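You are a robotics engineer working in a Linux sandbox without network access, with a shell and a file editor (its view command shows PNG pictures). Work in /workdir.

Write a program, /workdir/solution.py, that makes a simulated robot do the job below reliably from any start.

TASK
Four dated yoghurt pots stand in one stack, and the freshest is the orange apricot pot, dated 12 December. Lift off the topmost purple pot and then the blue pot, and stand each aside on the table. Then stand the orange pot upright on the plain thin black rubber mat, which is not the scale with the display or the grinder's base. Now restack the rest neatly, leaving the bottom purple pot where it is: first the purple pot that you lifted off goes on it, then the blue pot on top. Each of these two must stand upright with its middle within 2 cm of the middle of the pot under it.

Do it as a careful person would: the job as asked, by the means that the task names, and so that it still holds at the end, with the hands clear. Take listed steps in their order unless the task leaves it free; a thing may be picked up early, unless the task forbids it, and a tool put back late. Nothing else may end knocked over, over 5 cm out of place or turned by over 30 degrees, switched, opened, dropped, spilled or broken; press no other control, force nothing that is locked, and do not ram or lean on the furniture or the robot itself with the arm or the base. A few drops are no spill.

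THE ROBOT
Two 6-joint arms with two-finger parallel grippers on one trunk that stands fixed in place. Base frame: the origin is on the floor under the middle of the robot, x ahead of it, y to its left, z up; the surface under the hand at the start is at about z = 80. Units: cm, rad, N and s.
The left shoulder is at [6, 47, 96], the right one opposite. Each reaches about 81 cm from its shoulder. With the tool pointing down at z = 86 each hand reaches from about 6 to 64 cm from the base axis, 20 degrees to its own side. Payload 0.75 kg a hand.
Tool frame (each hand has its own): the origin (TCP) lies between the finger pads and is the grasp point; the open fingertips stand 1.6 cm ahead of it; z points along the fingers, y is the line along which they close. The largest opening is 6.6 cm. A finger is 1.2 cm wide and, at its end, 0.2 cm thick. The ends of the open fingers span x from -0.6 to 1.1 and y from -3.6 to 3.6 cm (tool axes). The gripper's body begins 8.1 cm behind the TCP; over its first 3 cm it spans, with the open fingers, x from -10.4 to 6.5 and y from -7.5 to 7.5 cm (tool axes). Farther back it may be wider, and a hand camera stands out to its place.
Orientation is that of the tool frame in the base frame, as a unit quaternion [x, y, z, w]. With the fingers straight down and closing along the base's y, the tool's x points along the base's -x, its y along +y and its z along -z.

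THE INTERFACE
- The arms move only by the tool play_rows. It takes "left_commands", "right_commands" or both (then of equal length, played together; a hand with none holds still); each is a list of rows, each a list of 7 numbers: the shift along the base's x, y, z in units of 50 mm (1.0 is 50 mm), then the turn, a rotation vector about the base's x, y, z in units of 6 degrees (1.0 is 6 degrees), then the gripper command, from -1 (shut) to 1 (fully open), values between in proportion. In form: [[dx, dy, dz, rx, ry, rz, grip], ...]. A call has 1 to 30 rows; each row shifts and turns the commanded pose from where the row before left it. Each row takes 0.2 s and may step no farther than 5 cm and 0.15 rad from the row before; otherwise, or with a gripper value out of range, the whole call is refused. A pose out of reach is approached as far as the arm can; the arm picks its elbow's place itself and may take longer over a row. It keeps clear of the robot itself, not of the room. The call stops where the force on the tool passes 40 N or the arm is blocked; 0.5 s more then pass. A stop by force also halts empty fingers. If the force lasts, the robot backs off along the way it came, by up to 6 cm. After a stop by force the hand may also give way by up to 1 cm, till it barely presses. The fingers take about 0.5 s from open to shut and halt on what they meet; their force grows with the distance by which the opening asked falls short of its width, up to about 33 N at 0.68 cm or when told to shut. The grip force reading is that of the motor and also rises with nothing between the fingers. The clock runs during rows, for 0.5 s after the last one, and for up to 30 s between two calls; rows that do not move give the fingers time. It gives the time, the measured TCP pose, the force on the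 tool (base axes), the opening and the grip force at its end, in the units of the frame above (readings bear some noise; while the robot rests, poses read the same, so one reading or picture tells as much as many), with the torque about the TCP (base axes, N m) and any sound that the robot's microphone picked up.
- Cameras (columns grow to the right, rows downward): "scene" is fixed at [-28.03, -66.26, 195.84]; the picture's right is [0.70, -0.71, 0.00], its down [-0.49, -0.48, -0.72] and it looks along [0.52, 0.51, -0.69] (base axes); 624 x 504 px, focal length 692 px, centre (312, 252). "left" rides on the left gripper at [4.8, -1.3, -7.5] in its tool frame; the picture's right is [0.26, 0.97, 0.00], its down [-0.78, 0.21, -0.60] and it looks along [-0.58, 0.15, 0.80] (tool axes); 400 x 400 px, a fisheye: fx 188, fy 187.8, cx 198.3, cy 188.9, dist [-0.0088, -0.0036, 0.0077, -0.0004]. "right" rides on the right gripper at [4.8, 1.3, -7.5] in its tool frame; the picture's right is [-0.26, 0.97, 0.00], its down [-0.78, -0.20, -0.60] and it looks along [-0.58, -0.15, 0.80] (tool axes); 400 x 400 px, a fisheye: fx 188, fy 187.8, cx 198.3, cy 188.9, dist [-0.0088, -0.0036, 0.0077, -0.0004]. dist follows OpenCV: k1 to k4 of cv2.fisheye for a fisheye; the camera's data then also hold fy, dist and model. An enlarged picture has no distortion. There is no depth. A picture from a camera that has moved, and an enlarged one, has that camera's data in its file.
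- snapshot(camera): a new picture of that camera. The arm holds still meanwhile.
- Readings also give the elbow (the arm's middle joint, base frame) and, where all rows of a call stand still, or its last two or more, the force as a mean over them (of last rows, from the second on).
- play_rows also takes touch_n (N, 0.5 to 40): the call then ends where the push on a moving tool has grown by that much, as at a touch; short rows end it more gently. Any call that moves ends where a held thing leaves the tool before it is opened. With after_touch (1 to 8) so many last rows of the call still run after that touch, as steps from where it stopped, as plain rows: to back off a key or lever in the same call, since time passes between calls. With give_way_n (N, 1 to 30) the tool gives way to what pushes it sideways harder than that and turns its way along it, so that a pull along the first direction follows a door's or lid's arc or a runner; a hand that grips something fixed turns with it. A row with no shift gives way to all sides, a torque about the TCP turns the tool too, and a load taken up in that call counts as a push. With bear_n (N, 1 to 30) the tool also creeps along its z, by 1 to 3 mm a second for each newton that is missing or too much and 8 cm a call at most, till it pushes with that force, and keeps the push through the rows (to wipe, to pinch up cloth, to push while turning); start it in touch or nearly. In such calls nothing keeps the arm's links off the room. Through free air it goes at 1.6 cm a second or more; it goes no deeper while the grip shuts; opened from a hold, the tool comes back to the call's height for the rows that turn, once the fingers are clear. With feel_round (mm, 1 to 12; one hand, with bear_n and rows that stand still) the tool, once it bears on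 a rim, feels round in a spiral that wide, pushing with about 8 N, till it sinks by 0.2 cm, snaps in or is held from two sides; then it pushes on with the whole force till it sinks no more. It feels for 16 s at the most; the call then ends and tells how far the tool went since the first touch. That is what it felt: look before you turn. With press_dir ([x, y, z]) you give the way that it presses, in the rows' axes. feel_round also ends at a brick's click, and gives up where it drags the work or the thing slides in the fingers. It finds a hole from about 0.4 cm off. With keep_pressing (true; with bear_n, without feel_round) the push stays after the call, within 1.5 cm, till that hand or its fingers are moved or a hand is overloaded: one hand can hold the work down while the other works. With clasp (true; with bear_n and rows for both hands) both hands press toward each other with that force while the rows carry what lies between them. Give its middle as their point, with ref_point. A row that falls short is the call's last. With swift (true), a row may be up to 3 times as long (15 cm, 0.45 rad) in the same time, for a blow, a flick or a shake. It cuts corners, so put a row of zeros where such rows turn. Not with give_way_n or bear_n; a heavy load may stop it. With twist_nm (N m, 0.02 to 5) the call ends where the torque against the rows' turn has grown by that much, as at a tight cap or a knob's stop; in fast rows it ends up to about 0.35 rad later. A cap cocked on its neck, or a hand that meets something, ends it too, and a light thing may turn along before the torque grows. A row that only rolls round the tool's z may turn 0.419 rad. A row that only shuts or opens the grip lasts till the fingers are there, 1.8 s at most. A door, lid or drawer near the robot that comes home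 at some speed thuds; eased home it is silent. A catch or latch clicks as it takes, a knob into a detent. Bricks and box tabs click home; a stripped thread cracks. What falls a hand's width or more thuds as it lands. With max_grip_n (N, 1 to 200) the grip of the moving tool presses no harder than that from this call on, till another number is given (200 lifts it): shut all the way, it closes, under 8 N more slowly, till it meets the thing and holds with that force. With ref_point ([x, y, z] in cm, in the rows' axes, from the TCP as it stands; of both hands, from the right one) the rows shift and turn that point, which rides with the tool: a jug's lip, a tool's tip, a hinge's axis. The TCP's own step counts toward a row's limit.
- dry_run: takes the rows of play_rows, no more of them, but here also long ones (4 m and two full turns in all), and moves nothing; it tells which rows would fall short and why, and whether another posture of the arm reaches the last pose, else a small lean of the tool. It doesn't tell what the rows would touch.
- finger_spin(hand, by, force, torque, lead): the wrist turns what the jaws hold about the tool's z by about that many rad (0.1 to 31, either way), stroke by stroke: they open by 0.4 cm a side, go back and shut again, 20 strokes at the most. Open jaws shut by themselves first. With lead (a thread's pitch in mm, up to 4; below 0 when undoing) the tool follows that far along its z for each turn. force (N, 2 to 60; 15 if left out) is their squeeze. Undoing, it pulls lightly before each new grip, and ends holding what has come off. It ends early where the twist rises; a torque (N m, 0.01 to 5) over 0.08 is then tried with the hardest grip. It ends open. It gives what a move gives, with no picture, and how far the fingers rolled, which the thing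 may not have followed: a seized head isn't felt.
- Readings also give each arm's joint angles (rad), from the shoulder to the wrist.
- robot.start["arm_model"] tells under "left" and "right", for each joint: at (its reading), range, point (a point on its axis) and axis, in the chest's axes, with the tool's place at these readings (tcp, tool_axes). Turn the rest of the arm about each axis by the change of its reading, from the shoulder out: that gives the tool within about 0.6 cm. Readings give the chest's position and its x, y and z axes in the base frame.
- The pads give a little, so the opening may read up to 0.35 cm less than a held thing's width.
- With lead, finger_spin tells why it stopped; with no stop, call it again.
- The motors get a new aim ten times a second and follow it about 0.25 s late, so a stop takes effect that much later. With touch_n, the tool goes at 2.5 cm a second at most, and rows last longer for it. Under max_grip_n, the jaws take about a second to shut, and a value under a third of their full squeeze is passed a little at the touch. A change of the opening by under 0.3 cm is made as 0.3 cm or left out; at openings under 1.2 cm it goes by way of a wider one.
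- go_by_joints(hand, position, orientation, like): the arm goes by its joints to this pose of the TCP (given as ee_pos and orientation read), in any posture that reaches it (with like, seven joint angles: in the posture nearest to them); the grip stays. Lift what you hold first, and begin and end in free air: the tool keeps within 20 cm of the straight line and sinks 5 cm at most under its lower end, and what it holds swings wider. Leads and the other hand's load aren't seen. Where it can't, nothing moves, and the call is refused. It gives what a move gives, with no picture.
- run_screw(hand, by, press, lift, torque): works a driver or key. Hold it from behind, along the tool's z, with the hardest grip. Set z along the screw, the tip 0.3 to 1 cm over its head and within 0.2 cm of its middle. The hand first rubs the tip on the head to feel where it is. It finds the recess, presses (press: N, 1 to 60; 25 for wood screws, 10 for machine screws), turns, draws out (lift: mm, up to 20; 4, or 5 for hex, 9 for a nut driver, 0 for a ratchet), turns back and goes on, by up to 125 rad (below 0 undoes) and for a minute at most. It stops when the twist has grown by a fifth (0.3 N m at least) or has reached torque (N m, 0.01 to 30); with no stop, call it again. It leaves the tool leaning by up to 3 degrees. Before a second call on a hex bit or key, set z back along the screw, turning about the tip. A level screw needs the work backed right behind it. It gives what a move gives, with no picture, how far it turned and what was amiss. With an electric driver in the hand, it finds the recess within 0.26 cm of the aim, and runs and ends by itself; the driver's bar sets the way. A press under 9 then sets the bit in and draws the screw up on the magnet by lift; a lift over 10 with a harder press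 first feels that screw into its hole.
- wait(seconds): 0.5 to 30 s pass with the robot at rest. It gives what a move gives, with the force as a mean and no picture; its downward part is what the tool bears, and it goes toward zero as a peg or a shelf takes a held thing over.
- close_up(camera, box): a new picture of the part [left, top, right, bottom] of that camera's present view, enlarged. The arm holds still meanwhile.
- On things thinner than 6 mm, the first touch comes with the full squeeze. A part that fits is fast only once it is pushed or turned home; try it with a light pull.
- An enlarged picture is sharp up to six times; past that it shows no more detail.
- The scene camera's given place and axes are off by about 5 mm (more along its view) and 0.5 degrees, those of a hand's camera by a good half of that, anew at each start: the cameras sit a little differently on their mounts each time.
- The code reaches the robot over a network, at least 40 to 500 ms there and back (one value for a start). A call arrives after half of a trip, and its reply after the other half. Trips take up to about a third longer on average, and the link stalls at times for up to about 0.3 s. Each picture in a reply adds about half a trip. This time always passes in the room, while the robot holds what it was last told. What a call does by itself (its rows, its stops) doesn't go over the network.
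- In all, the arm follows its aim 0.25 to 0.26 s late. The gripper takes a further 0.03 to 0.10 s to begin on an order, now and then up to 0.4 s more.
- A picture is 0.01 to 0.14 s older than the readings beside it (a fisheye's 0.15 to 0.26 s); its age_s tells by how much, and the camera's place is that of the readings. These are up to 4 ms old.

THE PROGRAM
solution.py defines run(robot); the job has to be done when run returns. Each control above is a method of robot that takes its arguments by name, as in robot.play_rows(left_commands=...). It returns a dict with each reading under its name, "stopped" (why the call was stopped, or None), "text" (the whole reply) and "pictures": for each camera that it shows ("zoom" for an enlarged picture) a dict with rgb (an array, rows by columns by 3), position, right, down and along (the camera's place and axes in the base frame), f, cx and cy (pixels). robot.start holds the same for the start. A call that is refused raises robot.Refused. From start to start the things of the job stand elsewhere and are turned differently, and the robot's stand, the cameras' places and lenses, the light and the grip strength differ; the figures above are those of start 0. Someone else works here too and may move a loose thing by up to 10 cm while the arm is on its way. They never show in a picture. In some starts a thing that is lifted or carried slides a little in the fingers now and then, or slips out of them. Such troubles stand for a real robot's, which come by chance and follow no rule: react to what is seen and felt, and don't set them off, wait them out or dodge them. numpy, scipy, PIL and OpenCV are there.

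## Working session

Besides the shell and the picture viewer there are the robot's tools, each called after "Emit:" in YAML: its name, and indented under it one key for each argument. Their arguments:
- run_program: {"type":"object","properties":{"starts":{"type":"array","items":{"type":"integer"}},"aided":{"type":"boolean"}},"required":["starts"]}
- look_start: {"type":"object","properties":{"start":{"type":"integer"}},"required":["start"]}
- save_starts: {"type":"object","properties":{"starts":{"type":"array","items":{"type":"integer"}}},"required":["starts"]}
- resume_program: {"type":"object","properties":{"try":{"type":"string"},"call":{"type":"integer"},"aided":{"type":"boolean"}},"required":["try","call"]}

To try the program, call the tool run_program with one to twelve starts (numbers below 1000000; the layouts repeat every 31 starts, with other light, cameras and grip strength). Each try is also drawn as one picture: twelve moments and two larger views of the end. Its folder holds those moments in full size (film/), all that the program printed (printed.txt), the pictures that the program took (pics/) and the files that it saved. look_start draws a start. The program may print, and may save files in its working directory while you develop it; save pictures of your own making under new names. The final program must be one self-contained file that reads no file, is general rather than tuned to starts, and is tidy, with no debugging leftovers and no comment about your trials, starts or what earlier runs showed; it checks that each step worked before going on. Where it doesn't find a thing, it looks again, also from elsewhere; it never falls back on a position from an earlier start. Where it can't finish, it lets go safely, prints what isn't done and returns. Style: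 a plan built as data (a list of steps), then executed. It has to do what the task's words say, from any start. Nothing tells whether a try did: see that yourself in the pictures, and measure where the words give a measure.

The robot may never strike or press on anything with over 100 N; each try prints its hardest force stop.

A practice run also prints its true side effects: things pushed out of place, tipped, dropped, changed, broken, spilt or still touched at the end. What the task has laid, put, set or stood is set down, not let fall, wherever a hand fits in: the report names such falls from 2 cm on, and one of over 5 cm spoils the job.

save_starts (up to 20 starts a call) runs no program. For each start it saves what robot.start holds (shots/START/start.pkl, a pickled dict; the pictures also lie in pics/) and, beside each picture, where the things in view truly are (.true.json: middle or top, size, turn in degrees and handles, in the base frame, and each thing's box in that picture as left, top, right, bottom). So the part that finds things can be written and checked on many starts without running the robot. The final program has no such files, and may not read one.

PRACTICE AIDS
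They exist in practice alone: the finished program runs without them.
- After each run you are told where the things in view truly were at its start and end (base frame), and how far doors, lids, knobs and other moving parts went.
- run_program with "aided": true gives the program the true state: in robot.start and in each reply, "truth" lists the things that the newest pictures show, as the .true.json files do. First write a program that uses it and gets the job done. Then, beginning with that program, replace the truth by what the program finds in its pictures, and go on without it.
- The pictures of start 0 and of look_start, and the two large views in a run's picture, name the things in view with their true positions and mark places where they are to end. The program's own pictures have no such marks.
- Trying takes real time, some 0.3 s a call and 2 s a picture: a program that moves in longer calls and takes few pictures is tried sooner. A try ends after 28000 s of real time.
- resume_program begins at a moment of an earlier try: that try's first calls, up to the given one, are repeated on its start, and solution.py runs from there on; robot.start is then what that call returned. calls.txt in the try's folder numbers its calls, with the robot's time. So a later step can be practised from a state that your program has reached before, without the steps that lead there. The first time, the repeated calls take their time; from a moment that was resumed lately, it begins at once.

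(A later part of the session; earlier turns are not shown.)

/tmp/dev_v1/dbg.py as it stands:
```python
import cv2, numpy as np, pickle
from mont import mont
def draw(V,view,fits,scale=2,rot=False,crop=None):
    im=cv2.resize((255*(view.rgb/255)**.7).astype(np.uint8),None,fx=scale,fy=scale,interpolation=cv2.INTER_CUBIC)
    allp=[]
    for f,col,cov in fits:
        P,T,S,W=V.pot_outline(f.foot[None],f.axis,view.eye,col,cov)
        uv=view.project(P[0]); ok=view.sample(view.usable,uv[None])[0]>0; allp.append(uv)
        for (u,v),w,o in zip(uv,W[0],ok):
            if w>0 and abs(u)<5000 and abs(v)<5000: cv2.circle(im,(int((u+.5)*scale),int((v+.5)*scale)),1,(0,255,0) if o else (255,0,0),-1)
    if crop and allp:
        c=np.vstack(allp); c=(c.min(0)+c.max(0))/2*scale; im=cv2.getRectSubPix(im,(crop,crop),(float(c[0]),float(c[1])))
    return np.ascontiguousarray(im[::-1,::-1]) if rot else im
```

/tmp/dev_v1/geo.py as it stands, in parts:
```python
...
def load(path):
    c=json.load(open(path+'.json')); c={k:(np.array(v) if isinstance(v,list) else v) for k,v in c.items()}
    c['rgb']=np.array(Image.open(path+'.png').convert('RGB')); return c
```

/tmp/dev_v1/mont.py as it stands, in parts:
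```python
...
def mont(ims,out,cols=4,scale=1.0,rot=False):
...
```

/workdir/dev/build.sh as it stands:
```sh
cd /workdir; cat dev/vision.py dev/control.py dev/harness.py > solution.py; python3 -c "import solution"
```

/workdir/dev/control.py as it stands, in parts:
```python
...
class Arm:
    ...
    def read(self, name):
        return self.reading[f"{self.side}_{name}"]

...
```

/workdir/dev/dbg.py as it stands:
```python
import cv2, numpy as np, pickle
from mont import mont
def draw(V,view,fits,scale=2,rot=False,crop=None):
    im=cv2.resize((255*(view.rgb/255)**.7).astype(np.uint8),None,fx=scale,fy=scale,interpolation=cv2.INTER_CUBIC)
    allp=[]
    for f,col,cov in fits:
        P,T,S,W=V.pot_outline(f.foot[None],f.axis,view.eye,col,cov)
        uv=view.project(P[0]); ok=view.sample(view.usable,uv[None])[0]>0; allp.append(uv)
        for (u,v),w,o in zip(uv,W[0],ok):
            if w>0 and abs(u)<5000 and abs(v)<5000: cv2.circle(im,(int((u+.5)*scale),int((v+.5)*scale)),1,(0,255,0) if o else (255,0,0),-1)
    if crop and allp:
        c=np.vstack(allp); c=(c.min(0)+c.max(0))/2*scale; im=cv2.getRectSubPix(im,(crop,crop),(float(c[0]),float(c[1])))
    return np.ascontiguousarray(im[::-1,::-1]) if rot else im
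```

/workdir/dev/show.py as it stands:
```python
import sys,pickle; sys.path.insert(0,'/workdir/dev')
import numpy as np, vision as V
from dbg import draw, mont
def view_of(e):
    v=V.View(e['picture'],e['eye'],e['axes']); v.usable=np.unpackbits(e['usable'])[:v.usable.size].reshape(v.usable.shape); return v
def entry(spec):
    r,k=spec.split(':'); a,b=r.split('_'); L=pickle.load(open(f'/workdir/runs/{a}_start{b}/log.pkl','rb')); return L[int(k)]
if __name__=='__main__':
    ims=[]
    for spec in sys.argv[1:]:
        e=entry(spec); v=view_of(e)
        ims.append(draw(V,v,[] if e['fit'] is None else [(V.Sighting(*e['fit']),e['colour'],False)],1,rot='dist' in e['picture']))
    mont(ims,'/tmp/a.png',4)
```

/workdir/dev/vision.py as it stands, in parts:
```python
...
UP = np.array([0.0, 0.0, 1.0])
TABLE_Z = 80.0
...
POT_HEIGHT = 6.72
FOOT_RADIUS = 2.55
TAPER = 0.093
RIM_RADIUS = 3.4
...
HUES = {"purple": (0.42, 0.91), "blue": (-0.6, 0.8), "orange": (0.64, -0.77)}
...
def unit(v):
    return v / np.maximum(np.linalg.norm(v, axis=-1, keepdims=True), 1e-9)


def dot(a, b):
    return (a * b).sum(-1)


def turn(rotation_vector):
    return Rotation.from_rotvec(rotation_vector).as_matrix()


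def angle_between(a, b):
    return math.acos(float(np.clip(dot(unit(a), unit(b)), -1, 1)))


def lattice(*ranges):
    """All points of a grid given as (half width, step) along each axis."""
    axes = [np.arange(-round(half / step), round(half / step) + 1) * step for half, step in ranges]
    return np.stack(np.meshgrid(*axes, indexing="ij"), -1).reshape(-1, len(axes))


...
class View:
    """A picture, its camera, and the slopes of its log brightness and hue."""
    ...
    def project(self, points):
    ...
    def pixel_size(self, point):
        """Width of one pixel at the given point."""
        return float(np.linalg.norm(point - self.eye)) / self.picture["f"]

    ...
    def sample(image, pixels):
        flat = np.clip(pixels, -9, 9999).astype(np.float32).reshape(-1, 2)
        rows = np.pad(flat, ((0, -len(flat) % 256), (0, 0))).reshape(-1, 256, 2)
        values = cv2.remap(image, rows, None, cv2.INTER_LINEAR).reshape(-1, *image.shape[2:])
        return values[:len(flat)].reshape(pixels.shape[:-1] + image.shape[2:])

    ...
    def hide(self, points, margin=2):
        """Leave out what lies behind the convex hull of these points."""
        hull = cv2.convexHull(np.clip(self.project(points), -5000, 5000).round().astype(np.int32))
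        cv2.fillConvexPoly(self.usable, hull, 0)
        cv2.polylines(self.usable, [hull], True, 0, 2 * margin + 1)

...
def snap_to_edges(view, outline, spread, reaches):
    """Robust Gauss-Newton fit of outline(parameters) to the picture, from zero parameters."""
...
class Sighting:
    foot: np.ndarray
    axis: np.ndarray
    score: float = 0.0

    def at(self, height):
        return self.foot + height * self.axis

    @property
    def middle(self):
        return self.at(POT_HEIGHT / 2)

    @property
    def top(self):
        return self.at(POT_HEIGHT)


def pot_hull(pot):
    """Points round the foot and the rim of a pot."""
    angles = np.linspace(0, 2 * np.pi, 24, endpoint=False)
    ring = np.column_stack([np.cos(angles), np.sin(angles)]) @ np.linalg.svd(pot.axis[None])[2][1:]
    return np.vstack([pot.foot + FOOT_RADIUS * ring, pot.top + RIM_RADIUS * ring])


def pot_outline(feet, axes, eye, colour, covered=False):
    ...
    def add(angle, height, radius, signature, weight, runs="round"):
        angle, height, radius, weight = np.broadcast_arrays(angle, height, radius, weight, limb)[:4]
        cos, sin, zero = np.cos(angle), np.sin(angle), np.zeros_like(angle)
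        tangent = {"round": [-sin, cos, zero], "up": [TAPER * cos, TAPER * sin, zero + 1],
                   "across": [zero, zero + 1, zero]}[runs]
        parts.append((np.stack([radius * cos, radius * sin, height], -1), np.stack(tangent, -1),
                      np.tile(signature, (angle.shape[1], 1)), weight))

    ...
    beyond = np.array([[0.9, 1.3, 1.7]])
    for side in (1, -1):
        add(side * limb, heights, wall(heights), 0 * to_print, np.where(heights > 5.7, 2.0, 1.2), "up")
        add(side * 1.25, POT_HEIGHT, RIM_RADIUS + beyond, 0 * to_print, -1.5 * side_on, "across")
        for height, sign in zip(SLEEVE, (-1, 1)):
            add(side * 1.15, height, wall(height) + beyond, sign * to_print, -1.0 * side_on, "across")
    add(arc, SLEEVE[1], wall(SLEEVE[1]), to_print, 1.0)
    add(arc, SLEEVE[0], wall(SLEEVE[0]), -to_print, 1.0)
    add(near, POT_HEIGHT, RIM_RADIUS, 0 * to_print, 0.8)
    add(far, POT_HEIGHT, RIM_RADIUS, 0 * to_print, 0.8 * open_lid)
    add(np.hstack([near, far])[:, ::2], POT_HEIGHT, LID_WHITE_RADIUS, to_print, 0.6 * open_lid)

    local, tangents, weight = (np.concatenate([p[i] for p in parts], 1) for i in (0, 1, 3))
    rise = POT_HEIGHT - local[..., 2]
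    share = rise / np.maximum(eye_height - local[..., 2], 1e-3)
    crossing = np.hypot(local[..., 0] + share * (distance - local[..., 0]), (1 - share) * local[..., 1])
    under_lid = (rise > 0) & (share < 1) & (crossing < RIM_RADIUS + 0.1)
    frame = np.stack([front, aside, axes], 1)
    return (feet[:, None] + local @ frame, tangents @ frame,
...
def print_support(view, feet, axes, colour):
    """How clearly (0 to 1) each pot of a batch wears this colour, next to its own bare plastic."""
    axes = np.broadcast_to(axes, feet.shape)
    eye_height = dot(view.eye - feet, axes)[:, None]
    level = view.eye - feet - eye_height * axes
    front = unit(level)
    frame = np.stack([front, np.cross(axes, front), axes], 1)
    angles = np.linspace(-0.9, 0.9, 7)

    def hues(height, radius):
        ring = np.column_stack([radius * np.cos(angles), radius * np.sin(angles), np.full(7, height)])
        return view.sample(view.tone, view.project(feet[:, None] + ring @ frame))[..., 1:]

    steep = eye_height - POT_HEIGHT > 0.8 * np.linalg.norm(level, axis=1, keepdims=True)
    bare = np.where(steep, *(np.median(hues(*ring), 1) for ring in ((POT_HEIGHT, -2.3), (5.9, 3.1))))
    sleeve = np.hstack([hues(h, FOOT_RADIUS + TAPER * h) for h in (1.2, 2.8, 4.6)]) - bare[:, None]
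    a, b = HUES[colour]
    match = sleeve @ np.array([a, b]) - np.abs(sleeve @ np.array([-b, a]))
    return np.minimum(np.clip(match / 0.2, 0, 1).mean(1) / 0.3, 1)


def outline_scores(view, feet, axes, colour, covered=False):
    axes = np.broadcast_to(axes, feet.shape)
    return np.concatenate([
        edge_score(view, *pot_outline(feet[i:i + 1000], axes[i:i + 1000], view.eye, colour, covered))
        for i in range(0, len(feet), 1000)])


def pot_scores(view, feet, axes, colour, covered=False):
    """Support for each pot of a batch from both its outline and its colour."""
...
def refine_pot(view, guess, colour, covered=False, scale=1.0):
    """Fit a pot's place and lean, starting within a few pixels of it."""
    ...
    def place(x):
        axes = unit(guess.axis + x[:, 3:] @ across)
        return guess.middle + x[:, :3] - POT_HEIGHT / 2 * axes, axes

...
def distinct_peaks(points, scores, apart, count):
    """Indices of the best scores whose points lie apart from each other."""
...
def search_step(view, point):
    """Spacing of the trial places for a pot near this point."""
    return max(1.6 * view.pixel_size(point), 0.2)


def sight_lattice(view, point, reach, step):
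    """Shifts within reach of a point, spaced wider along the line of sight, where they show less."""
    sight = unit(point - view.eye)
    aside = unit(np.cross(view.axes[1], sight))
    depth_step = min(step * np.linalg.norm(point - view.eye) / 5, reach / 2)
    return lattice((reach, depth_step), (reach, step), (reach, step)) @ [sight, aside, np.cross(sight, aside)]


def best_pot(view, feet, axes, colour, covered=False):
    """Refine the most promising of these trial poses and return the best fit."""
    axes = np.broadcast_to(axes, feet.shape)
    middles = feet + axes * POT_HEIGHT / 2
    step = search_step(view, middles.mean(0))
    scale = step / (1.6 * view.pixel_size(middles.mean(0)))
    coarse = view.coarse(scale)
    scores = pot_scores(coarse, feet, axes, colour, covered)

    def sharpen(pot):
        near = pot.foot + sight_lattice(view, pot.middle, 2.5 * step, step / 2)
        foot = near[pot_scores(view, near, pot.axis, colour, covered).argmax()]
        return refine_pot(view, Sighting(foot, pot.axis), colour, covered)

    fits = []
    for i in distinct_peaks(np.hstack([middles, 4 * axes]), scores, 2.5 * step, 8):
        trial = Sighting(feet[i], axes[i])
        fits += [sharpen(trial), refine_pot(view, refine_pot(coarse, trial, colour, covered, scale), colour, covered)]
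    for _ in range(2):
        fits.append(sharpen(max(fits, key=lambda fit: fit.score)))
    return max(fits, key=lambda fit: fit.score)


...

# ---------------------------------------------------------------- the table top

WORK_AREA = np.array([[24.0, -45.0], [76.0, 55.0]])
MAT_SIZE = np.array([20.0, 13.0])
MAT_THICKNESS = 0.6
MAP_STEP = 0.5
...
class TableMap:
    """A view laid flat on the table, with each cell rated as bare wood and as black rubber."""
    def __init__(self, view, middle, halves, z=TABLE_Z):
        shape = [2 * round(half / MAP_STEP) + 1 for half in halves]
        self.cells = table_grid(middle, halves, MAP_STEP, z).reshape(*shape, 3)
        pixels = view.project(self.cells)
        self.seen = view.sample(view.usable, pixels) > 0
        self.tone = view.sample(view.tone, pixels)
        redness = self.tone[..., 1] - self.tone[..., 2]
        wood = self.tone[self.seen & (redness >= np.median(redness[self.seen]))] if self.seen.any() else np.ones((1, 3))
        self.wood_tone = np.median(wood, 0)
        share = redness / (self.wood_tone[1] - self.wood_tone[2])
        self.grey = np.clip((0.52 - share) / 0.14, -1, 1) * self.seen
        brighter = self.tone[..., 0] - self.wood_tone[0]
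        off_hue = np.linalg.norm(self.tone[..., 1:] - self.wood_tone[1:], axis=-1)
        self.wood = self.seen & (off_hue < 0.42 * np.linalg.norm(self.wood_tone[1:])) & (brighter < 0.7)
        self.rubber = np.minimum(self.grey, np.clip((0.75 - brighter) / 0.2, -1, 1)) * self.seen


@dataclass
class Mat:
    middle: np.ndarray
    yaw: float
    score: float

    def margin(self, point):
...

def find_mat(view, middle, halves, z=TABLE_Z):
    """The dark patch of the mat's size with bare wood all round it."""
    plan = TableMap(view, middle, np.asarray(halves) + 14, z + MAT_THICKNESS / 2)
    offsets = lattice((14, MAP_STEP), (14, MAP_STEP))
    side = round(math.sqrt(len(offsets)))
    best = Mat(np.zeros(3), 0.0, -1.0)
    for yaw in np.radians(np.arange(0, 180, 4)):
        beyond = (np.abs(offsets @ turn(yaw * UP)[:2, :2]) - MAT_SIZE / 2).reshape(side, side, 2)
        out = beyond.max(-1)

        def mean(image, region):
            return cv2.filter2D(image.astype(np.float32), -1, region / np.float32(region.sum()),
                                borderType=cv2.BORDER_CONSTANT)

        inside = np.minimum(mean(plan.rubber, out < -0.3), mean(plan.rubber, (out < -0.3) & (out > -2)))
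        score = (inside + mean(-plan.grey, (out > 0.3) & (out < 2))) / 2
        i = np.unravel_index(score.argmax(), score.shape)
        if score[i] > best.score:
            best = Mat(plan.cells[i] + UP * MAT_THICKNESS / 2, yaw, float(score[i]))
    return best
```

View /tmp/a.png

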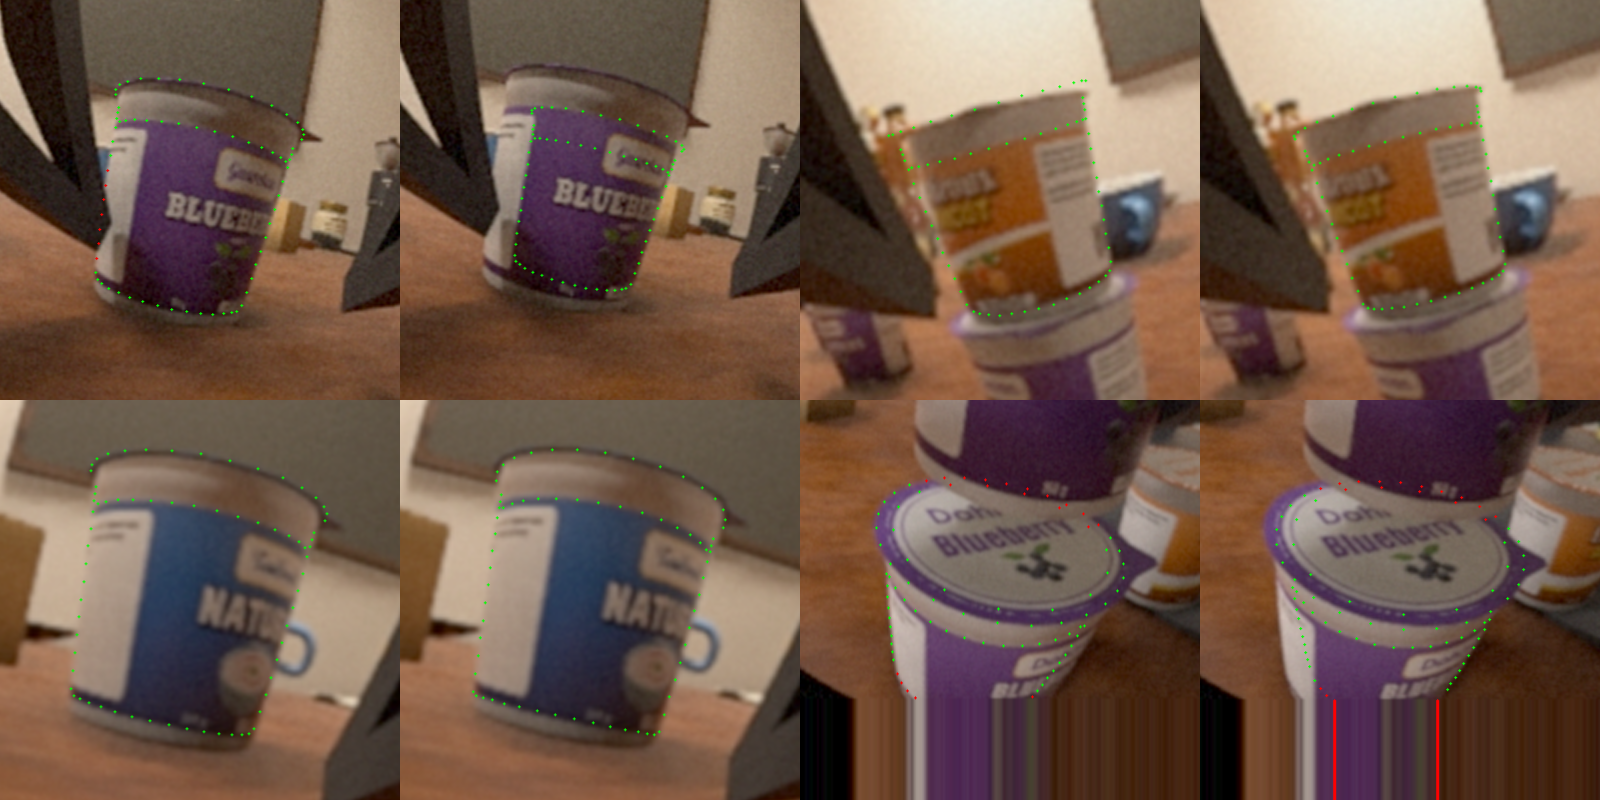

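```bash
cd /workdir && python3 - <<'E'
s=open('dev/vision.py').read()
old=s[s.index("    add(near, POT_HEIGHT, RIM_RADIUS, 0 * to_print, 0.8)"):s.index("    add(np.hstack([near, far])")]
new='''    add(near, POT_HEIGHT, RIM_RADIUS, 0 * to_print, 0.8 * ~from_above)
    add(near, POT_HEIGHT - 0.08, RIM_RADIUS, -to_print, 0.8 * from_above)
    add(far[:, ::2], POT_HEIGHT, RIM_RADIUS, 0 * to_print, 0.8 * open_lid)
    add(far[:, 1::2], POT_HEIGHT, RIM_RADIUS, -to_print, 0.8 * open_lid)
'''
s=s.replace(old,new)
old=s[s.index("    angles = np.linspace(-0.9, 0.9, 7)"):s.index("def outline_scores(")]
new='''    angles = np.linspace(-0.9, 0.9, 8)
    a, b = HUES[colour]

    def hues(height, radius):
        """Hues round a ring, as parts along and across this colour."""
        ring = np.column_stack([radius * np.cos(angles), radius * np.sin(angles), np.full(len(angles), height)])
        return view.sample(view.tone, view.project(feet[:, None] + ring @ frame))[..., 1:] @ [[a, -b], [b, a]]

    steep = eye_height - POT_HEIGHT > 0.6 * np.linalg.norm(level, axis=1, keepdims=True)
    bare = np.where(steep[:, None], hues(POT_HEIGHT, 2.4), hues(5.9, 3.1))
    bare = np.take_along_axis(bare, bare[..., :1].argsort(1), 1)
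    sleeve = np.hstack([hues(h, FOOT_RADIUS + TAPER * h) for h in (1.0, 2.2, 3.6, 5.0)])

    def printed(samples):
        change = samples - bare[:, 1:4].mean(1, keepdims=True)
        return np.clip((change[..., 0] - np.abs(change[..., 1]) - 0.06) / 0.14, 0, 1).mean(1)

    return np.minimum(printed(sleeve) / 0.22, 1) * np.minimum(1.4 - 2 * printed(bare), 1).clip(0)


'''
s=s.replace(old,new)
old=s[s.index("def best_pot("):s.index("# ---------------------------------------------------------------- the table top")]
new='''def best_pot(view, feet, axes, colour, covered=False, doubt=lambda middles: 0):
    """Refine the most promising of these trial poses and return the best fit, less any doubt of its place."""
    axes = np.broadcast_to(axes, feet.shape)
    middles = feet + axes * POT_HEIGHT / 2
    step = search_step(view, middles.mean(0))
    scale = step / (1.6 * view.pixel_size(middles.mean(0)))
    coarse = view.coarse(scale)
    scores = pot_scores(coarse, feet, axes, colour, covered) - doubt(middles)

    def sharpen(pot):
        near = pot.foot + sight_lattice(view, pot.middle, 2.5 * step, step / 2)
        foot = near[pot_scores(view, near, pot.axis, colour, covered).argmax()]
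        return refine_pot(view, Sighting(foot, pot.axis), colour, covered)

    def best():
        return max(fits, key=lambda fit: fit.score - doubt(fit.middle))

    fits = []
    for i in distinct_peaks(np.hstack([middles, 4 * axes]), scores, 2.5 * step, 8):
        trial = Sighting(feet[i], axes[i])
        rough = refine_pot(coarse, trial, colour, covered, scale)
        fits += [sharpen(trial), refine_pot(view, rough, colour, covered)]
    for _ in range(2):
        fits.append(sharpen(best()))
    return best()


def find_pot(view, guess, colour, reach, covered=False):
    """The best-fitting pot of this colour within reach of the guess, at about the same height."""
    ahead = unit((guess.middle - view.eye) * [1, 1, 0])
    spread = np.array([ahead / (0.6 * reach), np.cross(UP, ahead) / reach, UP / min(0.6 * reach, 2.0)])

    def doubt(middles):
        return 0.05 * np.square((middles - guess.middle) @ spread.T).sum(-1)

    feet = guess.foot + sight_lattice(view, guess.middle, reach, search_step(view, guess.middle))
    return best_pot(view, feet[doubt(feet + guess.middle - guess.foot) < 0.11], guess.axis, colour, covered, doubt)


'''
s=s.replace(old,new)
open('dev/vision.py','w').write(s)
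E
cat > dev/t5.py <<'E'
import sys,glob,time; sys.path.insert(0,'/workdir/dev')
from show import *
from vision import *
from multiprocessing import Pool
cv2.setNumThreads(1)
np.set_printoptions(precision=1,suppress=True,linewidth=200)
def one(p):
    rng=np.random.default_rng(0); out=[]
    L=pickle.load(open(p,'rb'))
    for k,e in enumerate(L):
        if e['fit'] is None or e['line'].startswith('held') or not(e['fit'][2]<0.55 or k%2==0): continue
        v=view_of(e); f=Sighting(*e['fit']); far='far' in e['line']; f=find_pot(v,f,e['colour'],3.0); t=time.time()
        g=Sighting(f.foot+rng.uniform(-1,1,3)*([4,4,1.5] if far else [1,1,.5]),unit(f.axis+rng.normal(0,.02,3)))
        r=find_pot(v,g,e['colour'],12 if far else 2.5); t=time.time()-t
        w=max(refine_pot(v,r,c).score for c in HUES if c!=e['colour'])
        w2=find_pot(v,Sighting(r.foot+8*unit(np.cross(UP,r.foot-v.eye))+2.5*UP,r.axis),e['colour'],2.5).score
        d=np.linalg.norm(r.middle-f.middle)
        if d>0.25 or r.score<0.48 or w>.45 or w2>.36: print(p[5:-8],k,e['line'][:16],'log %.2f ref %.2f new %.2f wrongcol %.2f empty %.2f'%(e['fit'][2],f.score,r.score,w,w2),r.middle-f.middle,flush=True)
        out.append((r.score,w,w2,d,t))
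    return out
R=np.array(sum(Pool(2).map(one,sorted(glob.glob(sys.argv[1]+'/log.pkl'))),[])); print(len(R),np.percentile(R,[0,10,50,90,100],axis=0).round(2).tolist())
E
OMP_NUM_THREADS=1 OPENBLAS_NUM_THREADS=1 python3 dev/t5.py 'runs/00[678]_*'
```

```text
006_start3 2 sight 2.8 upper  log 0.63 ref 0.63 new 0.63 wrongcol 0.56 empty 0.02 [0. 0. 0.]
007_start10 2 sight 0.0 upper  log 0.69 ref 0.66 new 0.66 wrongcol 0.53 empty 0.02 [-0. -0.  0.]
006_start3 4 sight 0.0 upper  log 0.62 ref 0.64 new 0.63 wrongcol 0.57 empty 0.01 [ 0. -0. -0.]
007_start10 5 sight placed upp log 0.15 ref 0.06 new 0.06 wrongcol 0.03 empty -0.00 [ 0.4 -0.3  0. ]
006_start3 8 sight placed upp log 0.63 ref 0.62 new 0.62 wrongcol 0.52 empty -0.00 [-0. -0. -0.]
007_start28 22 sight far upper  log 0.66 ref 0.63 new 0.63 wrongcol 0.51 empty 0.00 [-0.  0.  0.]
006_start3 28 sight 2.8 upper  log 0.59 ref 0.56 new 0.55 wrongcol 0.46 empty 0.00 [ 0. -0.  0.]
006_start3 32 sight under bott log 0.67 ref 0.64 new 0.64 wrongcol 0.59 empty -0.00 [-0.  0.  0.]
007_start28 24 sight 3.5 upper  log 0.68 ref 0.65 new 0.65 wrongcol 0.48 empty -0.00 [-0.  0.  0.]
006_start3 34 sight under2 bot log 0.73 ref 0.59 new 0.56 wrongcol 0.27 empty 0.06 [-0.2  0.1  0.7]
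007_start28 28 sight under bott log 0.73 ref 0.72 new 0.73 wrongcol 0.48 empty -0.00 [ 0. -0. -0.]
007_start28 30 sight under2 bot log 0.77 ref 0.74 new 0.74 wrongcol 0.64 empty 0.00 [-0.  0.  0.]
006_start3 37 sight 6 blue d [ log 0.50 ref 0.36 new 0.38 wrongcol 0.05 empty 0.10 [-0.  0. -0.]
006_start3 38 sight 2.8 blue d log 0.59 ref 0.41 new 0.41 wrongcol 0.02 empty 0.17 [0. 0. 0.]
007_start28 38 sight under uppe log 0.67 ref 0.66 new 0.66 wrongcol 0.53 empty 0.02 [-0.  0.  0.]
006_start3 40 sight 0.0 blue d log 0.60 ref 0.43 new 0.45 wrongcol 0.28 empty -0.00 [-0.  0.  0.]
007_start0 26 sight under bott log 0.70 ref 0.70 new 0.70 wrongcol 0.61 empty -0.00 [-0.  0.  0.]
008_start12 20 sight placed ora log 0.51 ref 0.46 new 0.46 wrongcol 0.01 empty 0.27 [-0. -0. -0.]
007_start0 28 sight under2 bot log 0.73 ref 0.69 new 0.69 wrongcol 0.59 empty 0.04 [-0.  0.  0.]
008_start12 24 sight 3.5 upper  log 0.67 ref 0.68 new 0.68 wrongcol 0.59 empty -0.00 [-0. -0.  0.]
007_start0 32 sight 0.0 blue d log 0.62 ref 0.46 new 0.46 wrongcol 0.23 empty 0.00 [ 0. -0. -0.]
008_start12 38 sight under uppe log 0.64 ref 0.66 new 0.66 wrongcol 0.51 empty -0.00 [-0.  0.  0.]
008_start12 40 sight under2 upp log 0.68 ref 0.68 new 0.68 wrongcol 0.55 empty 0.02 [ 0. -0. -0.]
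008_start13 0 sight far upper  log 0.62 ref 0.58 new 0.58 wrongcol 0.48 empty 0.00 [ 0. -0. -0.]
008_start13 24 sight far upper  log 0.65 ref 0.61 new 0.61 wrongcol 0.48 empty -0.00 [-0.  0.  0.]
007_start1 24 sight 3.5 upper  log 0.61 ref 0.59 new 0.59 wrongcol 0.51 empty 0.02 [0. 0. 0.]
007_start1 30 sight under2 bot log 0.73 ref 0.64 new 0.64 wrongcol 0.56 empty 0.07 [-0.  0.  0.]
007_start1 34 sight 3.5 blue d log 0.61 ref 0.45 new 0.45 wrongcol 0.03 empty 0.21 [ 0.  0. -0.]
008_start14 0 sight far upper  log 0.64 ref 0.66 new 0.66 wrongcol 0.55 empty -0.00 [ 0. -0. -0.]
007_start1 38 sight under uppe log 0.64 ref 0.62 new 0.63 wrongcol 0.50 empty -0.00 [ 0. -0. -0.]
007_start1 40 sight under2 upp log 0.70 ref 0.59 new 0.59 wrongcol 0.53 empty 0.00 [-0. -0. -0.]
008_start15 12 sight placed blu log 0.58 ref 0.60 new 0.57 wrongcol 0.04 empty -0.01 [ 0.3 -0.1  0.1]
008_start15 26 sight 3.5 upper  log 0.67 ref 0.68 new 0.68 wrongcol 0.54 empty -0.00 [0. 0. 0.]
008_start15 32 sight under2 bot log 0.78 ref 0.75 new 0.74 wrongcol 0.62 empty 0.02 [-0.1  0.   0. ]
008_start15 40 sight under uppe log 0.70 ref 0.69 new 0.69 wrongcol 0.52 empty -0.00 [ 0. -0. -0.]
008_start15 42 sight under2 upp log 0.74 ref 0.63 new 0.63 wrongcol 0.52 empty 0.20 [-0.  0. -0.]
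008_start2 0 sight far upper  log 0.66 ref 0.65 new 0.66 wrongcol 0.48 empty -0.00 [ 0. -0. -0.]
008_start6 32 sight under2 bot log 0.73 ref 0.70 new 0.70 wrongcol 0.56 empty 0.03 [ 0. -0.  0.]
008_start2 2 sight 0.0 upper  log 0.69 ref 0.70 new 0.70 wrongcol 0.45 empty 0.02 [ 0. -0. -0.]
008_start6 40 sight under uppe log 0.63 ref 0.63 new 0.63 wrongcol 0.49 empty -0.00 [-0.  0. -0.]
008_start6 42 sight under2 upp log 0.71 ref 0.66 new 0.66 wrongcol 0.55 empty 0.06 [ 0. -0. -0.]
008_start7 0 sight far upper  log 0.63 ref 0.61 new 0.61 wrongcol 0.49 empty -0.00 [ 0. -0. -0.]
008_start4 0 sight far upper  log 0.66 ref 0.68 new 0.68 wrongcol 0.57 empty -0.00 [ 0. -0. -0.]
008_start4 2 sight 0.0 upper  log 0.69 ref 0.67 new 0.67 wrongcol 0.46 empty 0.02 [0. 0. 0.]
008_start4 28 sight under bott log 0.73 ref 0.71 new 0.71 wrongcol 0.62 empty 0.05 [-0. -0. -0.]
008_start4 30 sight under2 bot log 0.77 ref 0.72 new 0.72 wrongcol 0.61 empty 0.04 [-0.  0. -0.]
008_start4 34 sight 0.0 blue d log 0.65 ref 0.42 new 0.38 wrongcol 0.18 empty 0.00 [0.1 0.5 0.1]
008_start9 30 sight under bott log 0.65 ref 0.62 new 0.63 wrongcol 0.46 empty 0.01 [ 0.1 -0.  -0.1]
008_start9 32 sight under2 bot log 0.71 ref 0.68 new 0.68 wrongcol 0.61 empty 0.05 [-0.  0. -0.]
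008_start9 36 sight 0.0 blue d log 0.66 ref 0.44 new 0.44 wrongcol 0.08 empty 0.03 [-0. -0. -0.]
175 [[0.06, 0.0, -0.01, 0.0, 0.44], [0.52, 0.01, -0.0, 0.0, 0.46], [0.61, 0.21, 0.01, 0.01, 0.54], [0.68, 0.54, 0.19, 0.06, 1.39], [0.74, 0.64, 0.34, 0.76, 2.55]]
```

```bash
cd /workdir && python3 - <<'E'
s=open('dev/vision.py').read()
old=s[s.index("    bare = np.take_along_axis"):s.index("def outline_scores(")]
new='''    bare = np.take_along_axis(bare, bare[..., :1].argsort(1), 1)
    sleeve = np.hstack([hues(h, FOOT_RADIUS + TAPER * h) for h in (1.0, 2.2, 3.6, 5.0)])
    change = sleeve - bare[:, 2:6].mean(1, keepdims=True)
    printed = np.clip((change[..., 0] - 0.7 * np.abs(change[..., 1]) - 0.14) / 0.1, 0, 1).mean(1)
    patchy = (bare[:, -2:, 0] - bare[:, :2, 0]).mean(1)
    return np.minimum(printed / 0.22, 1) * np.clip((0.55 - patchy) / 0.2, 0, 1)


'''
s=s.replace(old,new)
open('dev/vision.py','w').write(s)
E
cat > dev/t6.py <<'E'
import sys,glob,time; sys.path.insert(0,'/workdir/dev')
from show import *
from vision import *
np.set_printoptions(precision=2,suppress=True,linewidth=200)
S={c:[] for c in HUES}
for p in sorted(glob.glob(sys.argv[1]+'/log.pkl')):
    L=pickle.load(open(p,'rb'))
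    for k,e in enumerate(L):
        if e['fit'] is None or e['fit'][2]<0.5: continue
        v=view_of(e); f=Sighting(*e['fit']); r=[print_support(v,f.foot[None],f.axis,c)[0] for c in HUES]; S[e['colour']].append(r)
        if r[list(HUES).index(e['colour'])]<0.85 or sorted(r)[1]>0.6: print(p[5:-8],k,e['line'][:16],e['colour'],np.array(r))
for c in S: print(c,len(S[c]),np.percentile(S[c],[0,5,50,95,100],axis=0).T.round(2).tolist())
E
python3 dev/t6.py 'runs/00[678]_*' | tail -40
```

```text
006_start3 14 held [-0.04 -0.0 blue [0.63 1.   0.01]
006_start3 34 sight under2 bot purple [0.91 1.   0.  ]
006_start3 40 sight 0.0 blue d blue [0.66 0.92 0.  ]
006_start3 41 held [0.11 0.24  blue [0.8 1.  0. ]
006_start3 45 sight under2 upp purple [1. 1. 0.]
007_start0 33 held [0.01 0.01  blue [0.65 1.   0.1 ]
007_start28 11 held [-0.   -0.0 blue [0.6 1.  0. ]
008_start12 11 held [0.   0.02  blue [0.7 1.  0. ]
008_start12 35 sight 0.0 blue d blue [0.68 1.   0.14]
008_start12 36 held [ 0.08 -0.0 blue [0.79 1.   0.08]
008_start13 33 sight under2 bot purple [1. 1. 0.]
008_start15 11 held [-0.01 -0.0 blue [0.6 1.  0. ]
008_start15 32 sight under2 bot purple [1.   0.65 0.  ]
008_start15 37 sight 0.0 blue d blue [0.8 1.  0.1]
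008_start15 42 sight under2 upp purple [1. 1. 0.]
008_start2 10 held [-0.42  0.1 blue [1.   0.97 0.14]
008_start4 10 held [-0.23  0.  blue [0.76 0.84 0.04]
008_start4 12 sight far orange orange [0. 0. 0.]
008_start4 34 sight 0.0 blue d blue [0.76 0.92 0.06]
008_start6 37 sight 0.0 blue d blue [0.76 1.   0.08]
008_start6 38 held [-0.08  0.1 blue [0.75 1.   0.06]
008_start9 41 sight under2 upp purple [1.   0.61 0.  ]
purple 215 [[0.91, 1.0, 1.0, 1.0, 1.0], [0.0, 0.0, 0.03, 0.5, 1.0], [0.0, 0.0, 0.0, 0.0, 0.02]]
blue 149 [[0.0, 0.0, 0.04, 0.73, 1.0], [0.84, 1.0, 1.0, 1.0, 1.0], [0.0, 0.0, 0.0, 0.08, 0.14]]
orange 80 [[0.0, 0.0, 0.0, 0.0, 0.0], [0.0, 0.0, 0.0, 0.0, 0.07], [0.0, 1.0, 1.0, 1.0, 1.0]]
```

```bash
cd /workdir && sed -i 's/ or w>.45 or w2>.36/ or w2>.36/' dev/t5.py && OMP_NUM_THREADS=1 OPENBLAS_NUM_THREADS=1 python3 dev/t5.py 'runs/00[678]_*'; python3 - <<'E'
import sys,glob; sys.path.insert(0,'/workdir/dev')
from show import *
ims=[]
for s in (4,6,9,12,13,15):
    L=pickle.load(open(f'runs/008_start{s}/log.pkl','rb'))
    for e in L:
        if e['line'].startswith(('mat ','matview')): ims.append(draw(V,view_of(e),[],1,True))
mont(ims,'/tmp/a.png',6,0.7)
E
```

```text
007_start10 5 sight placed upp log 0.15 ref 0.05 new 0.08 wrongcol 0.00 empty -0.00 [ 0.5 -0.4  0.4]
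006_start3 37 sight 6 blue d [ log 0.50 ref 0.43 new 0.44 wrongcol 0.15 empty -0.00 [-0.   0.  -0.1]
008_start12 20 sight placed ora log 0.51 ref 0.46 new 0.46 wrongcol 0.00 empty 0.19 [-0. -0. -0.]
008_start15 12 sight placed blu log 0.58 ref 0.60 new 0.57 wrongcol 0.07 empty -0.00 [ 0.3 -0.1  0.1]
175 [[0.08, 0.0, -0.0, 0.0, 0.36], [0.54, 0.0, 0.0, 0.0, 0.41], [0.61, 0.01, 0.0, 0.01, 0.49], [0.68, 0.23, 0.12, 0.06, 1.02], [0.74, 0.56, 0.31, 0.79, 2.06]]
```

View /tmp/a.png

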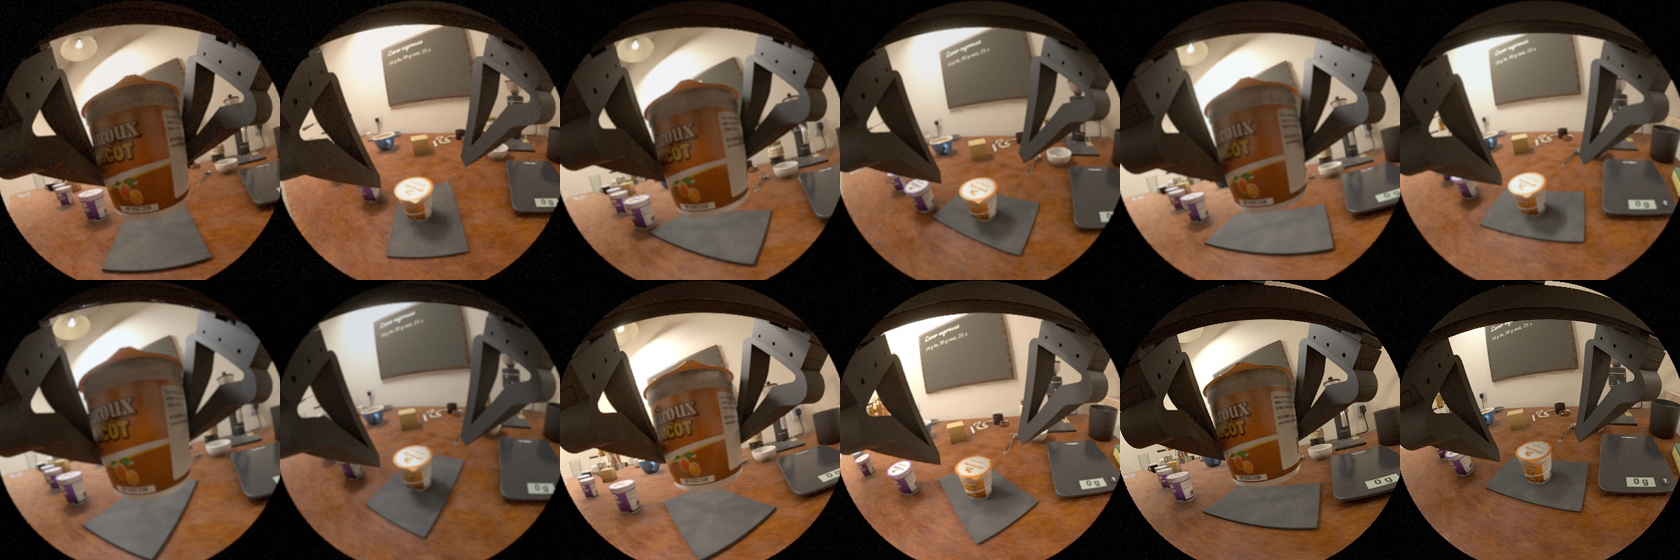

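```bash
cd /workdir && python3 - <<'E'
import sys,glob,json; sys.path.insert(0,'/workdir/dev')
from show import *
import cv2
P=[]
for s in range(40):
    d=pickle.load(open(f'shots/{s}/start.pkl','rb')); T=json.load(open(f'shots/{s}/pics/000_scene.true.json'))['things']
    c=np.array([x for x in T if x['name']=='yoghurt pot'][0]['centre']); c[2]=93; p=d['pictures']['scene']; e=np.array(p['position'])-c
    P.append((np.degrees(np.arctan2(e[1],-e[0])),s,p,c))
P.sort(key=lambda q:q[0]); print([int(q[0]) for q in P]); ims=[]
for a,s,p,c in P[:3]+P[-3:]:
    v=V.View(p); u=v.project(c); ims.append(cv2.resize(cv2.getRectSubPix(p['rgb'],(80,160),tuple(map(float,u))),None,fx=3,fy=3,interpolation=cv2.INTER_CUBIC))
mont(ims,'/tmp/a.png',6)
E
```

```text
[-60, -55, -52, -48, -42, -39, -37, -12, -12, -11, -11, -11, -8, -8, -8, -8, -8, -8, -8, -7, -7, -7, -7, -7, -7, -7, -7, -7, -6, -3, -3, -2, -2, -2, 30, 36, 41, 42, 52, 52]
```

View /tmp/a.png

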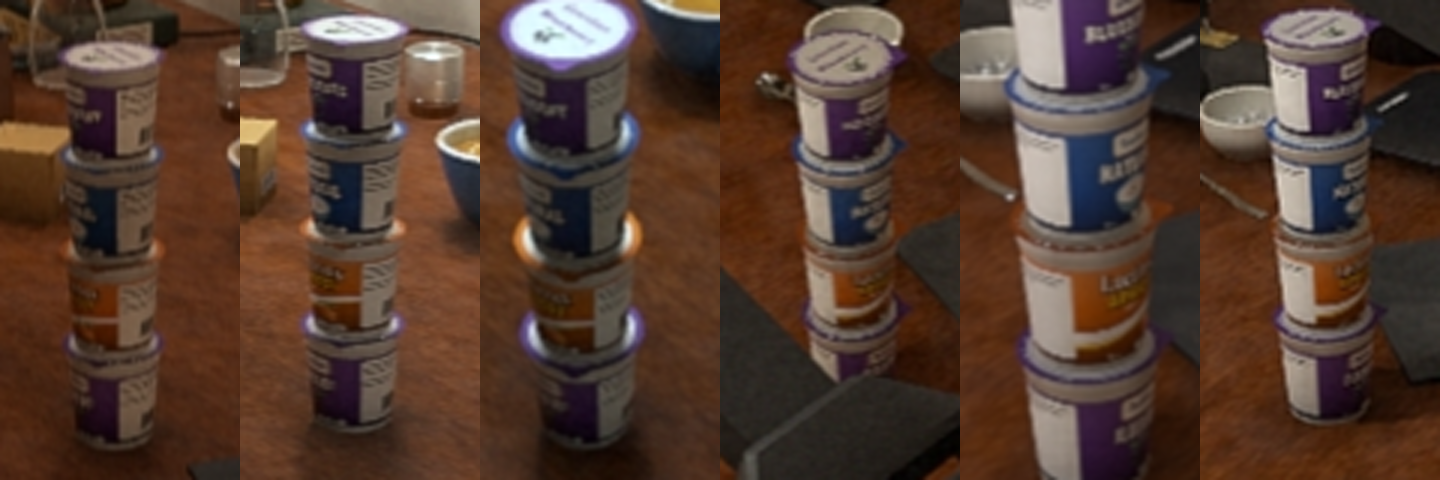

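```bash
cd /workdir && python3 - <<'E'
import glob,re
for p in sorted(glob.glob('runs/008_*/notes.txt')):
    seq=[];out=[]
    for l in open(p):
        m=re.search(r'down (\S+) lag.*F \[\s*(\S+)\s+(\S+)\s+(\S+?)\s*\]',l)
        if m: seq.append((float(m[1]),float(m[4])))
        elif seq and 'TEXT' not in l:
            out.append('%.1f:'%seq[0][0]+','.join('%d'%round(100*(a[0]-b[0])) for a,b in zip(seq,seq[1:]))+' F%+d'%(seq[-1][1]-seq[0][1])); seq=[]
    print(p[14:-10],' | '.join(out))
E
```

```text
11 
12 0.0:24,19,24,4,1 F+5 | 0.2:44,30,12,3,6 F+7 | 0.3:26,3,3 F+6 | 0.2:27,1,4 F+3 | -0.0:-1 F+1
13 0.2:4 F+0 | 0.3:8 F+2 | 0.1:19,1,1 F+4 | 0.0:2,2 F+1
14 0.2:2,12 F+4
15 0.3:37,22,21,4,3 F+5 | 0.2:23,38,5,2 F+4 | 0.3:22,0,4 F+5 | 0.1:3,3 F+1 | 0.2:3,4 F+2
2 0.3:29,3,-2 F+4 | 0.4:31,20,1,4 F+6
4 0.4:34,40,3,1 F+4 | 0.5:31,41,14,6,6 F+6 | -0.0:7,2 F+4 | 0.3:30,1,2 F+2 | 0.2:12,3,3 F+1
5 0.9:17,10,40,25,23,1,2 F+12
6 0.3:25,37,23,4,0 F+6 | 0.2:38,22,12,6,10 F+8 | 0.1:17,2,0 F+4 | 0.3:33,2,-1 F+4 | 0.1:7,2 F+2
7 0.1:25,7,9 F+4
8 
9 0.3:3,1 F+2 | 0.3:1,0 F+8 | 0.0:4,6 F+4 | 0.1:17,1,0 F+3 | 0.1:9,1 F+2
```

```bash
cd /workdir && python3 - <<'E'
s=open('dev/vision.py').read()
s=s.replace('''# ---------------------------------------------------------------- the table top
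''','''def find_held_pot(view, guess, colour, place, axes):
    """The pot in the jaws of a tool at this place, which may have slid and tipped from the guess."""
    shifts = lattice((2.4, 0.2), (2.4, 0.2)) @ axes.T[[0, 2]]
    tips = turn(np.radians(np.arange(-30, 61, 6))[:, None] * axes[:, 1])
    feet = (place + tips @ (guess.foot - place))[:, None] + shifts
    return best_pot(view, feet.reshape(-1, 3), np.repeat(tips @ guess.axis, len(shifts), 0), colour,
                    doubt=lambda middles: 0.02 * np.linalg.norm(middles - guess.middle, axis=-1))


# ---------------------------------------------------------------- the table top
''')
s=s.replace('''    @property
    def middle(self):
        return self.at(POT_HEIGHT / 2)
''','''    def moved(self, shift, rotation=np.eye(3)):
        return Sighting(shift + rotation @ self.foot, rotation @ self.axis, self.score)

    @property
    def lean(self):
        return angle_between(self.axis, UP)

    @property
    def middle(self):
        return self.at(POT_HEIGHT / 2)
''')
old=s[s.index("def find_mat("):]
new='''def refine_mat(view, guess):
    """Fit the mat's edges, where grey rubber meets red-brown wood."""
    corners = MAT_SIZE / 2 * np.array([[1, -1], [1, 1], [-1, 1], [-1, -1]])
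    sides = np.repeat(np.roll(corners, -1, 0) - corners, 14, 0)
    flat = np.repeat(corners, 14, 0) + np.tile(np.linspace(0.06, 0.94, 14), 4)[:, None] * sides
    points, tangents = (np.pad(v, ((0, 0), (0, 1))) @ turn(guess.yaw * UP).T for v in (flat, unit(sides)))
    facing = dot(view.eye - guess.middle - points, np.cross(tangents, UP)) > 0
    points[facing, 2] -= MAT_THICKNESS
    to_wood = np.tile([0.0, 0.8, -0.6], (len(points), 1))

    def outline(x):
        moved = guess.middle + x[:, None, :3] + points @ turn(x[:, 3:]).transpose(0, 2, 1)
        return moved, np.broadcast_to(tangents, moved.shape), to_wood, np.ones(moved.shape[:2])

    x, score = snap_to_edges(view, outline, [2, 2, 0.6, 0.012, 0.012, 0.1], (8, 6, 4, 3, 2))
    return Mat(guess.middle + x[:3], guess.yaw + x[5], min(guess.score, 1.5 * score))


def find_mat(view, middle, halves, heights=(TABLE_Z,)):
    """The dark patch of the mat's size with bare wood all round it."""
    offsets = lattice((14, MAP_STEP), (14, MAP_STEP))
    side = round(math.sqrt(len(offsets)))
    best = Mat(np.zeros(3), 0.0, -1.0)
    for z in heights:
        plan = TableMap(view, middle, np.asarray(halves) + 14, z + MAT_THICKNESS / 2)
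        inner = (slice(side // 2, -(side // 2)),) * 2
        for yaw in np.radians(np.arange(0, 180, 5)):
            out = (np.abs(offsets @ turn(yaw * UP)[:2, :2]) - MAT_SIZE / 2).max(-1).reshape(side, side)
            inside = np.minimum(plan.mean(plan.rubber, out < -0.3), plan.mean(plan.rubber, (out < -0.3) & (out > -2)))
            score = (inside + plan.mean(-plan.grey, (out > 0.3) & (out < 2)))[inner] / 2
            i = np.unravel_index(score.argmax(), score.shape)
            if score[i] > best.score:
                best = Mat(plan.cells[inner][i] + UP * MAT_THICKNESS / 2, yaw, float(score[i]))
    return refine_mat(view, best)
'''
s=s.replace(old,new)
s=s.replace('''        self.rubber = np.minimum(self.grey, np.clip((0.75 - brighter) / 0.2, -1, 1)) * self.seen
''','''        self.rubber = np.minimum(self.grey, np.clip((0.75 - brighter) / 0.2, -1, 1)) * self.seen

    def mean(self, rating, region):
        """Mean rating of the region about each cell; it fades where much of the region is hidden."""
        kernel = region / np.float32(region.sum())
        total, seen = (cv2.filter2D(image.astype(np.float32), -1, kernel, borderType=cv2.BORDER_CONSTANT)
                       for image in (rating, self.seen))
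        return total / np.maximum(seen, 0.75)
''')
open('dev/vision.py','w').write(s)
E
cat > dev/t8.py <<'E'
import sys,glob,time,json; sys.path.insert(0,'/workdir/dev')
from show import *
from vision import *
np.set_printoptions(precision=1,suppress=True,linewidth=200)
ims=[]
for p in sorted(glob.glob('runs/00[678]_*/log.pkl')):
    L=pickle.load(open(p,'rb'))
    for k,e in enumerate(L):
        if not e['line'].startswith(('mat ','matview')): continue
        v=view_of(e); m=[t for t in e['truth'] if t[0]=='tam'][0]; t=time.time()
        if e['line'].startswith('matview'):
            f=find_pot(v,Sighting(*L[k-1]['fit']),'orange',4); v.hide(pot_hull(f),3); ref=f
        else: ref=Sighting(*L[k-1]['fit'])
        T=np.array([x[1] for x in e['truth'] if x[0]=='yog']); bias=ref.middle-T[np.linalg.norm(T-ref.middle,axis=1).argmin()]
        r=find_mat(v,np.array(m[1])+[6,-8,0],(13,13),TABLE_Z+np.array([-1.6,0,1.6]))
        print(p[5:-8],e['line'][:7],r.middle-m[1]-bias-[0,0,.3],'yaw %.0f'%((np.degrees(r.yaw)-m[3]+90)%180-90),'%.2f %.1fs'%(r.score,time.time()-t),'bias',bias)
        if len(ims)<12:
            pl=TableMap(v,r.middle,(25,25)); ims.append((np.dstack([pl.wood*255,pl.grey*127+128,pl.seen*128])[::-1,::-1]).astype(np.uint8))
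mont(ims,'/tmp/a.png',6,2)
for s in range(40):
    d=pickle.load(open(f'shots/{s}/start.pkl','rb')); T=json.load(open(f'shots/{s}/pics/000_scene.true.json'))['things']; mat=[x for x in T if x['name']=='tamping mat'][0]
    m=find_mat(View(d['pictures']['scene']),WORK_AREA.mean(0),np.ptp(WORK_AREA,axis=0)/2); print('%.1f/%.2f'%(np.linalg.norm((m.middle-mat['centre'])[:2]),m.score),end=' ')
E
python3 dev/t8.py
```

```text
006_start3 mat [ 4 [ 0.3 -0.1 -0.1] yaw 2 0.81 0.6s bias [-0.2  0.7 -0.2]
007_start0 mat [ 4 [ 0.4  0.2 -0.3] yaw -0 0.90 0.6s bias [ 0.2  0.  -0.2]
007_start1 mat [42 [0.2 1.2 0.2] yaw 4 0.81 0.7s bias [-1.3  1.5  1. ]
007_start28 mat [ 5 [ 0.1  0.2 -1. ] yaw -3 0.95 0.6s bias [ 0.9 -1.1 -0.5]
008_start12 mat [ 4 [0.1 0.  0.6] yaw -2 0.72 0.6s bias [0.  0.1 0.2]
008_start12 matview [-0.1  0.3 -0.3] yaw -2 0.87 1.2s bias [0.4 0.1 0.3]
008_start13 mat [ 5 [ 0.2  0.1 -0.6] yaw -0 0.94 0.7s bias [ 0.2 -0.4  0. ]
008_start13 matview [ 0.4  0.3 -0.5] yaw -0 0.89 1.1s bias [-0.3 -0.3  0.4]
008_start15 mat [ 4 [0.5 0.5 0.1] yaw -1 0.84 0.6s bias [-0.4  0.3  0.3]
008_start15 matview [ 0.4  0.3 -0.1] yaw -2 0.91 1.0s bias [-0.   0.3  0.6]
008_start4 mat [ 4 [ 0.8  0.1 -0.1] yaw 1 0.72 0.6s bias [-0.1  0.2  0.4]
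008_start4 matview [ 0.2  0.2 -0.4] yaw 2 0.88 1.2s bias [0.1 0.5 0.7]
008_start6 mat [ 4 [ 0.4  0.1 -1. ] yaw 0 0.84 0.6s bias [ 0.2  0.1 -0.3]
008_start6 matview [ 0.2  0.1 -0.3] yaw -0 0.92 1.2s bias [ 0.  -0.2 -0.3]
008_start9 mat [ 4 [ 0.6 -0.2 -0.4] yaw -2 0.99 0.7s bias [ 0.6 -0.9  0. ]
008_start9 matview [ 0.2  0.2 -0.4] yaw -1 0.94 1.2s bias [-0.3 -0.2  0.4]
1.1/0.93 1.0/0.99 1.3/0.98 2.8/0.98 2.1/0.99 0.1/0.98 0.9/0.71 1.4/0.99 0.9/0.97 0.4/0.98 2.4/0.82 0.3/0.97 0.9/0.55 1.6/0.99 1.0/0.53 0.6/0.99 0.4/0.97 0.8/0.99 0.9/0.98 1.7/0.91 0.3/0.99 1.8/0.99 0.7/0.99 2.3/0.99 0.2/0.99 1.7/0.98 0.3/0.97 0.8/0.73 2.2/0.72 1.7/0.99 1.4/0.98 1.3/0.96 1.4/0.75 0.7/0.96 0.5/0.98 2.1/0.62 0.3/1.00 1.2/0.97 1.3/0.99 0.5/0.98 
```

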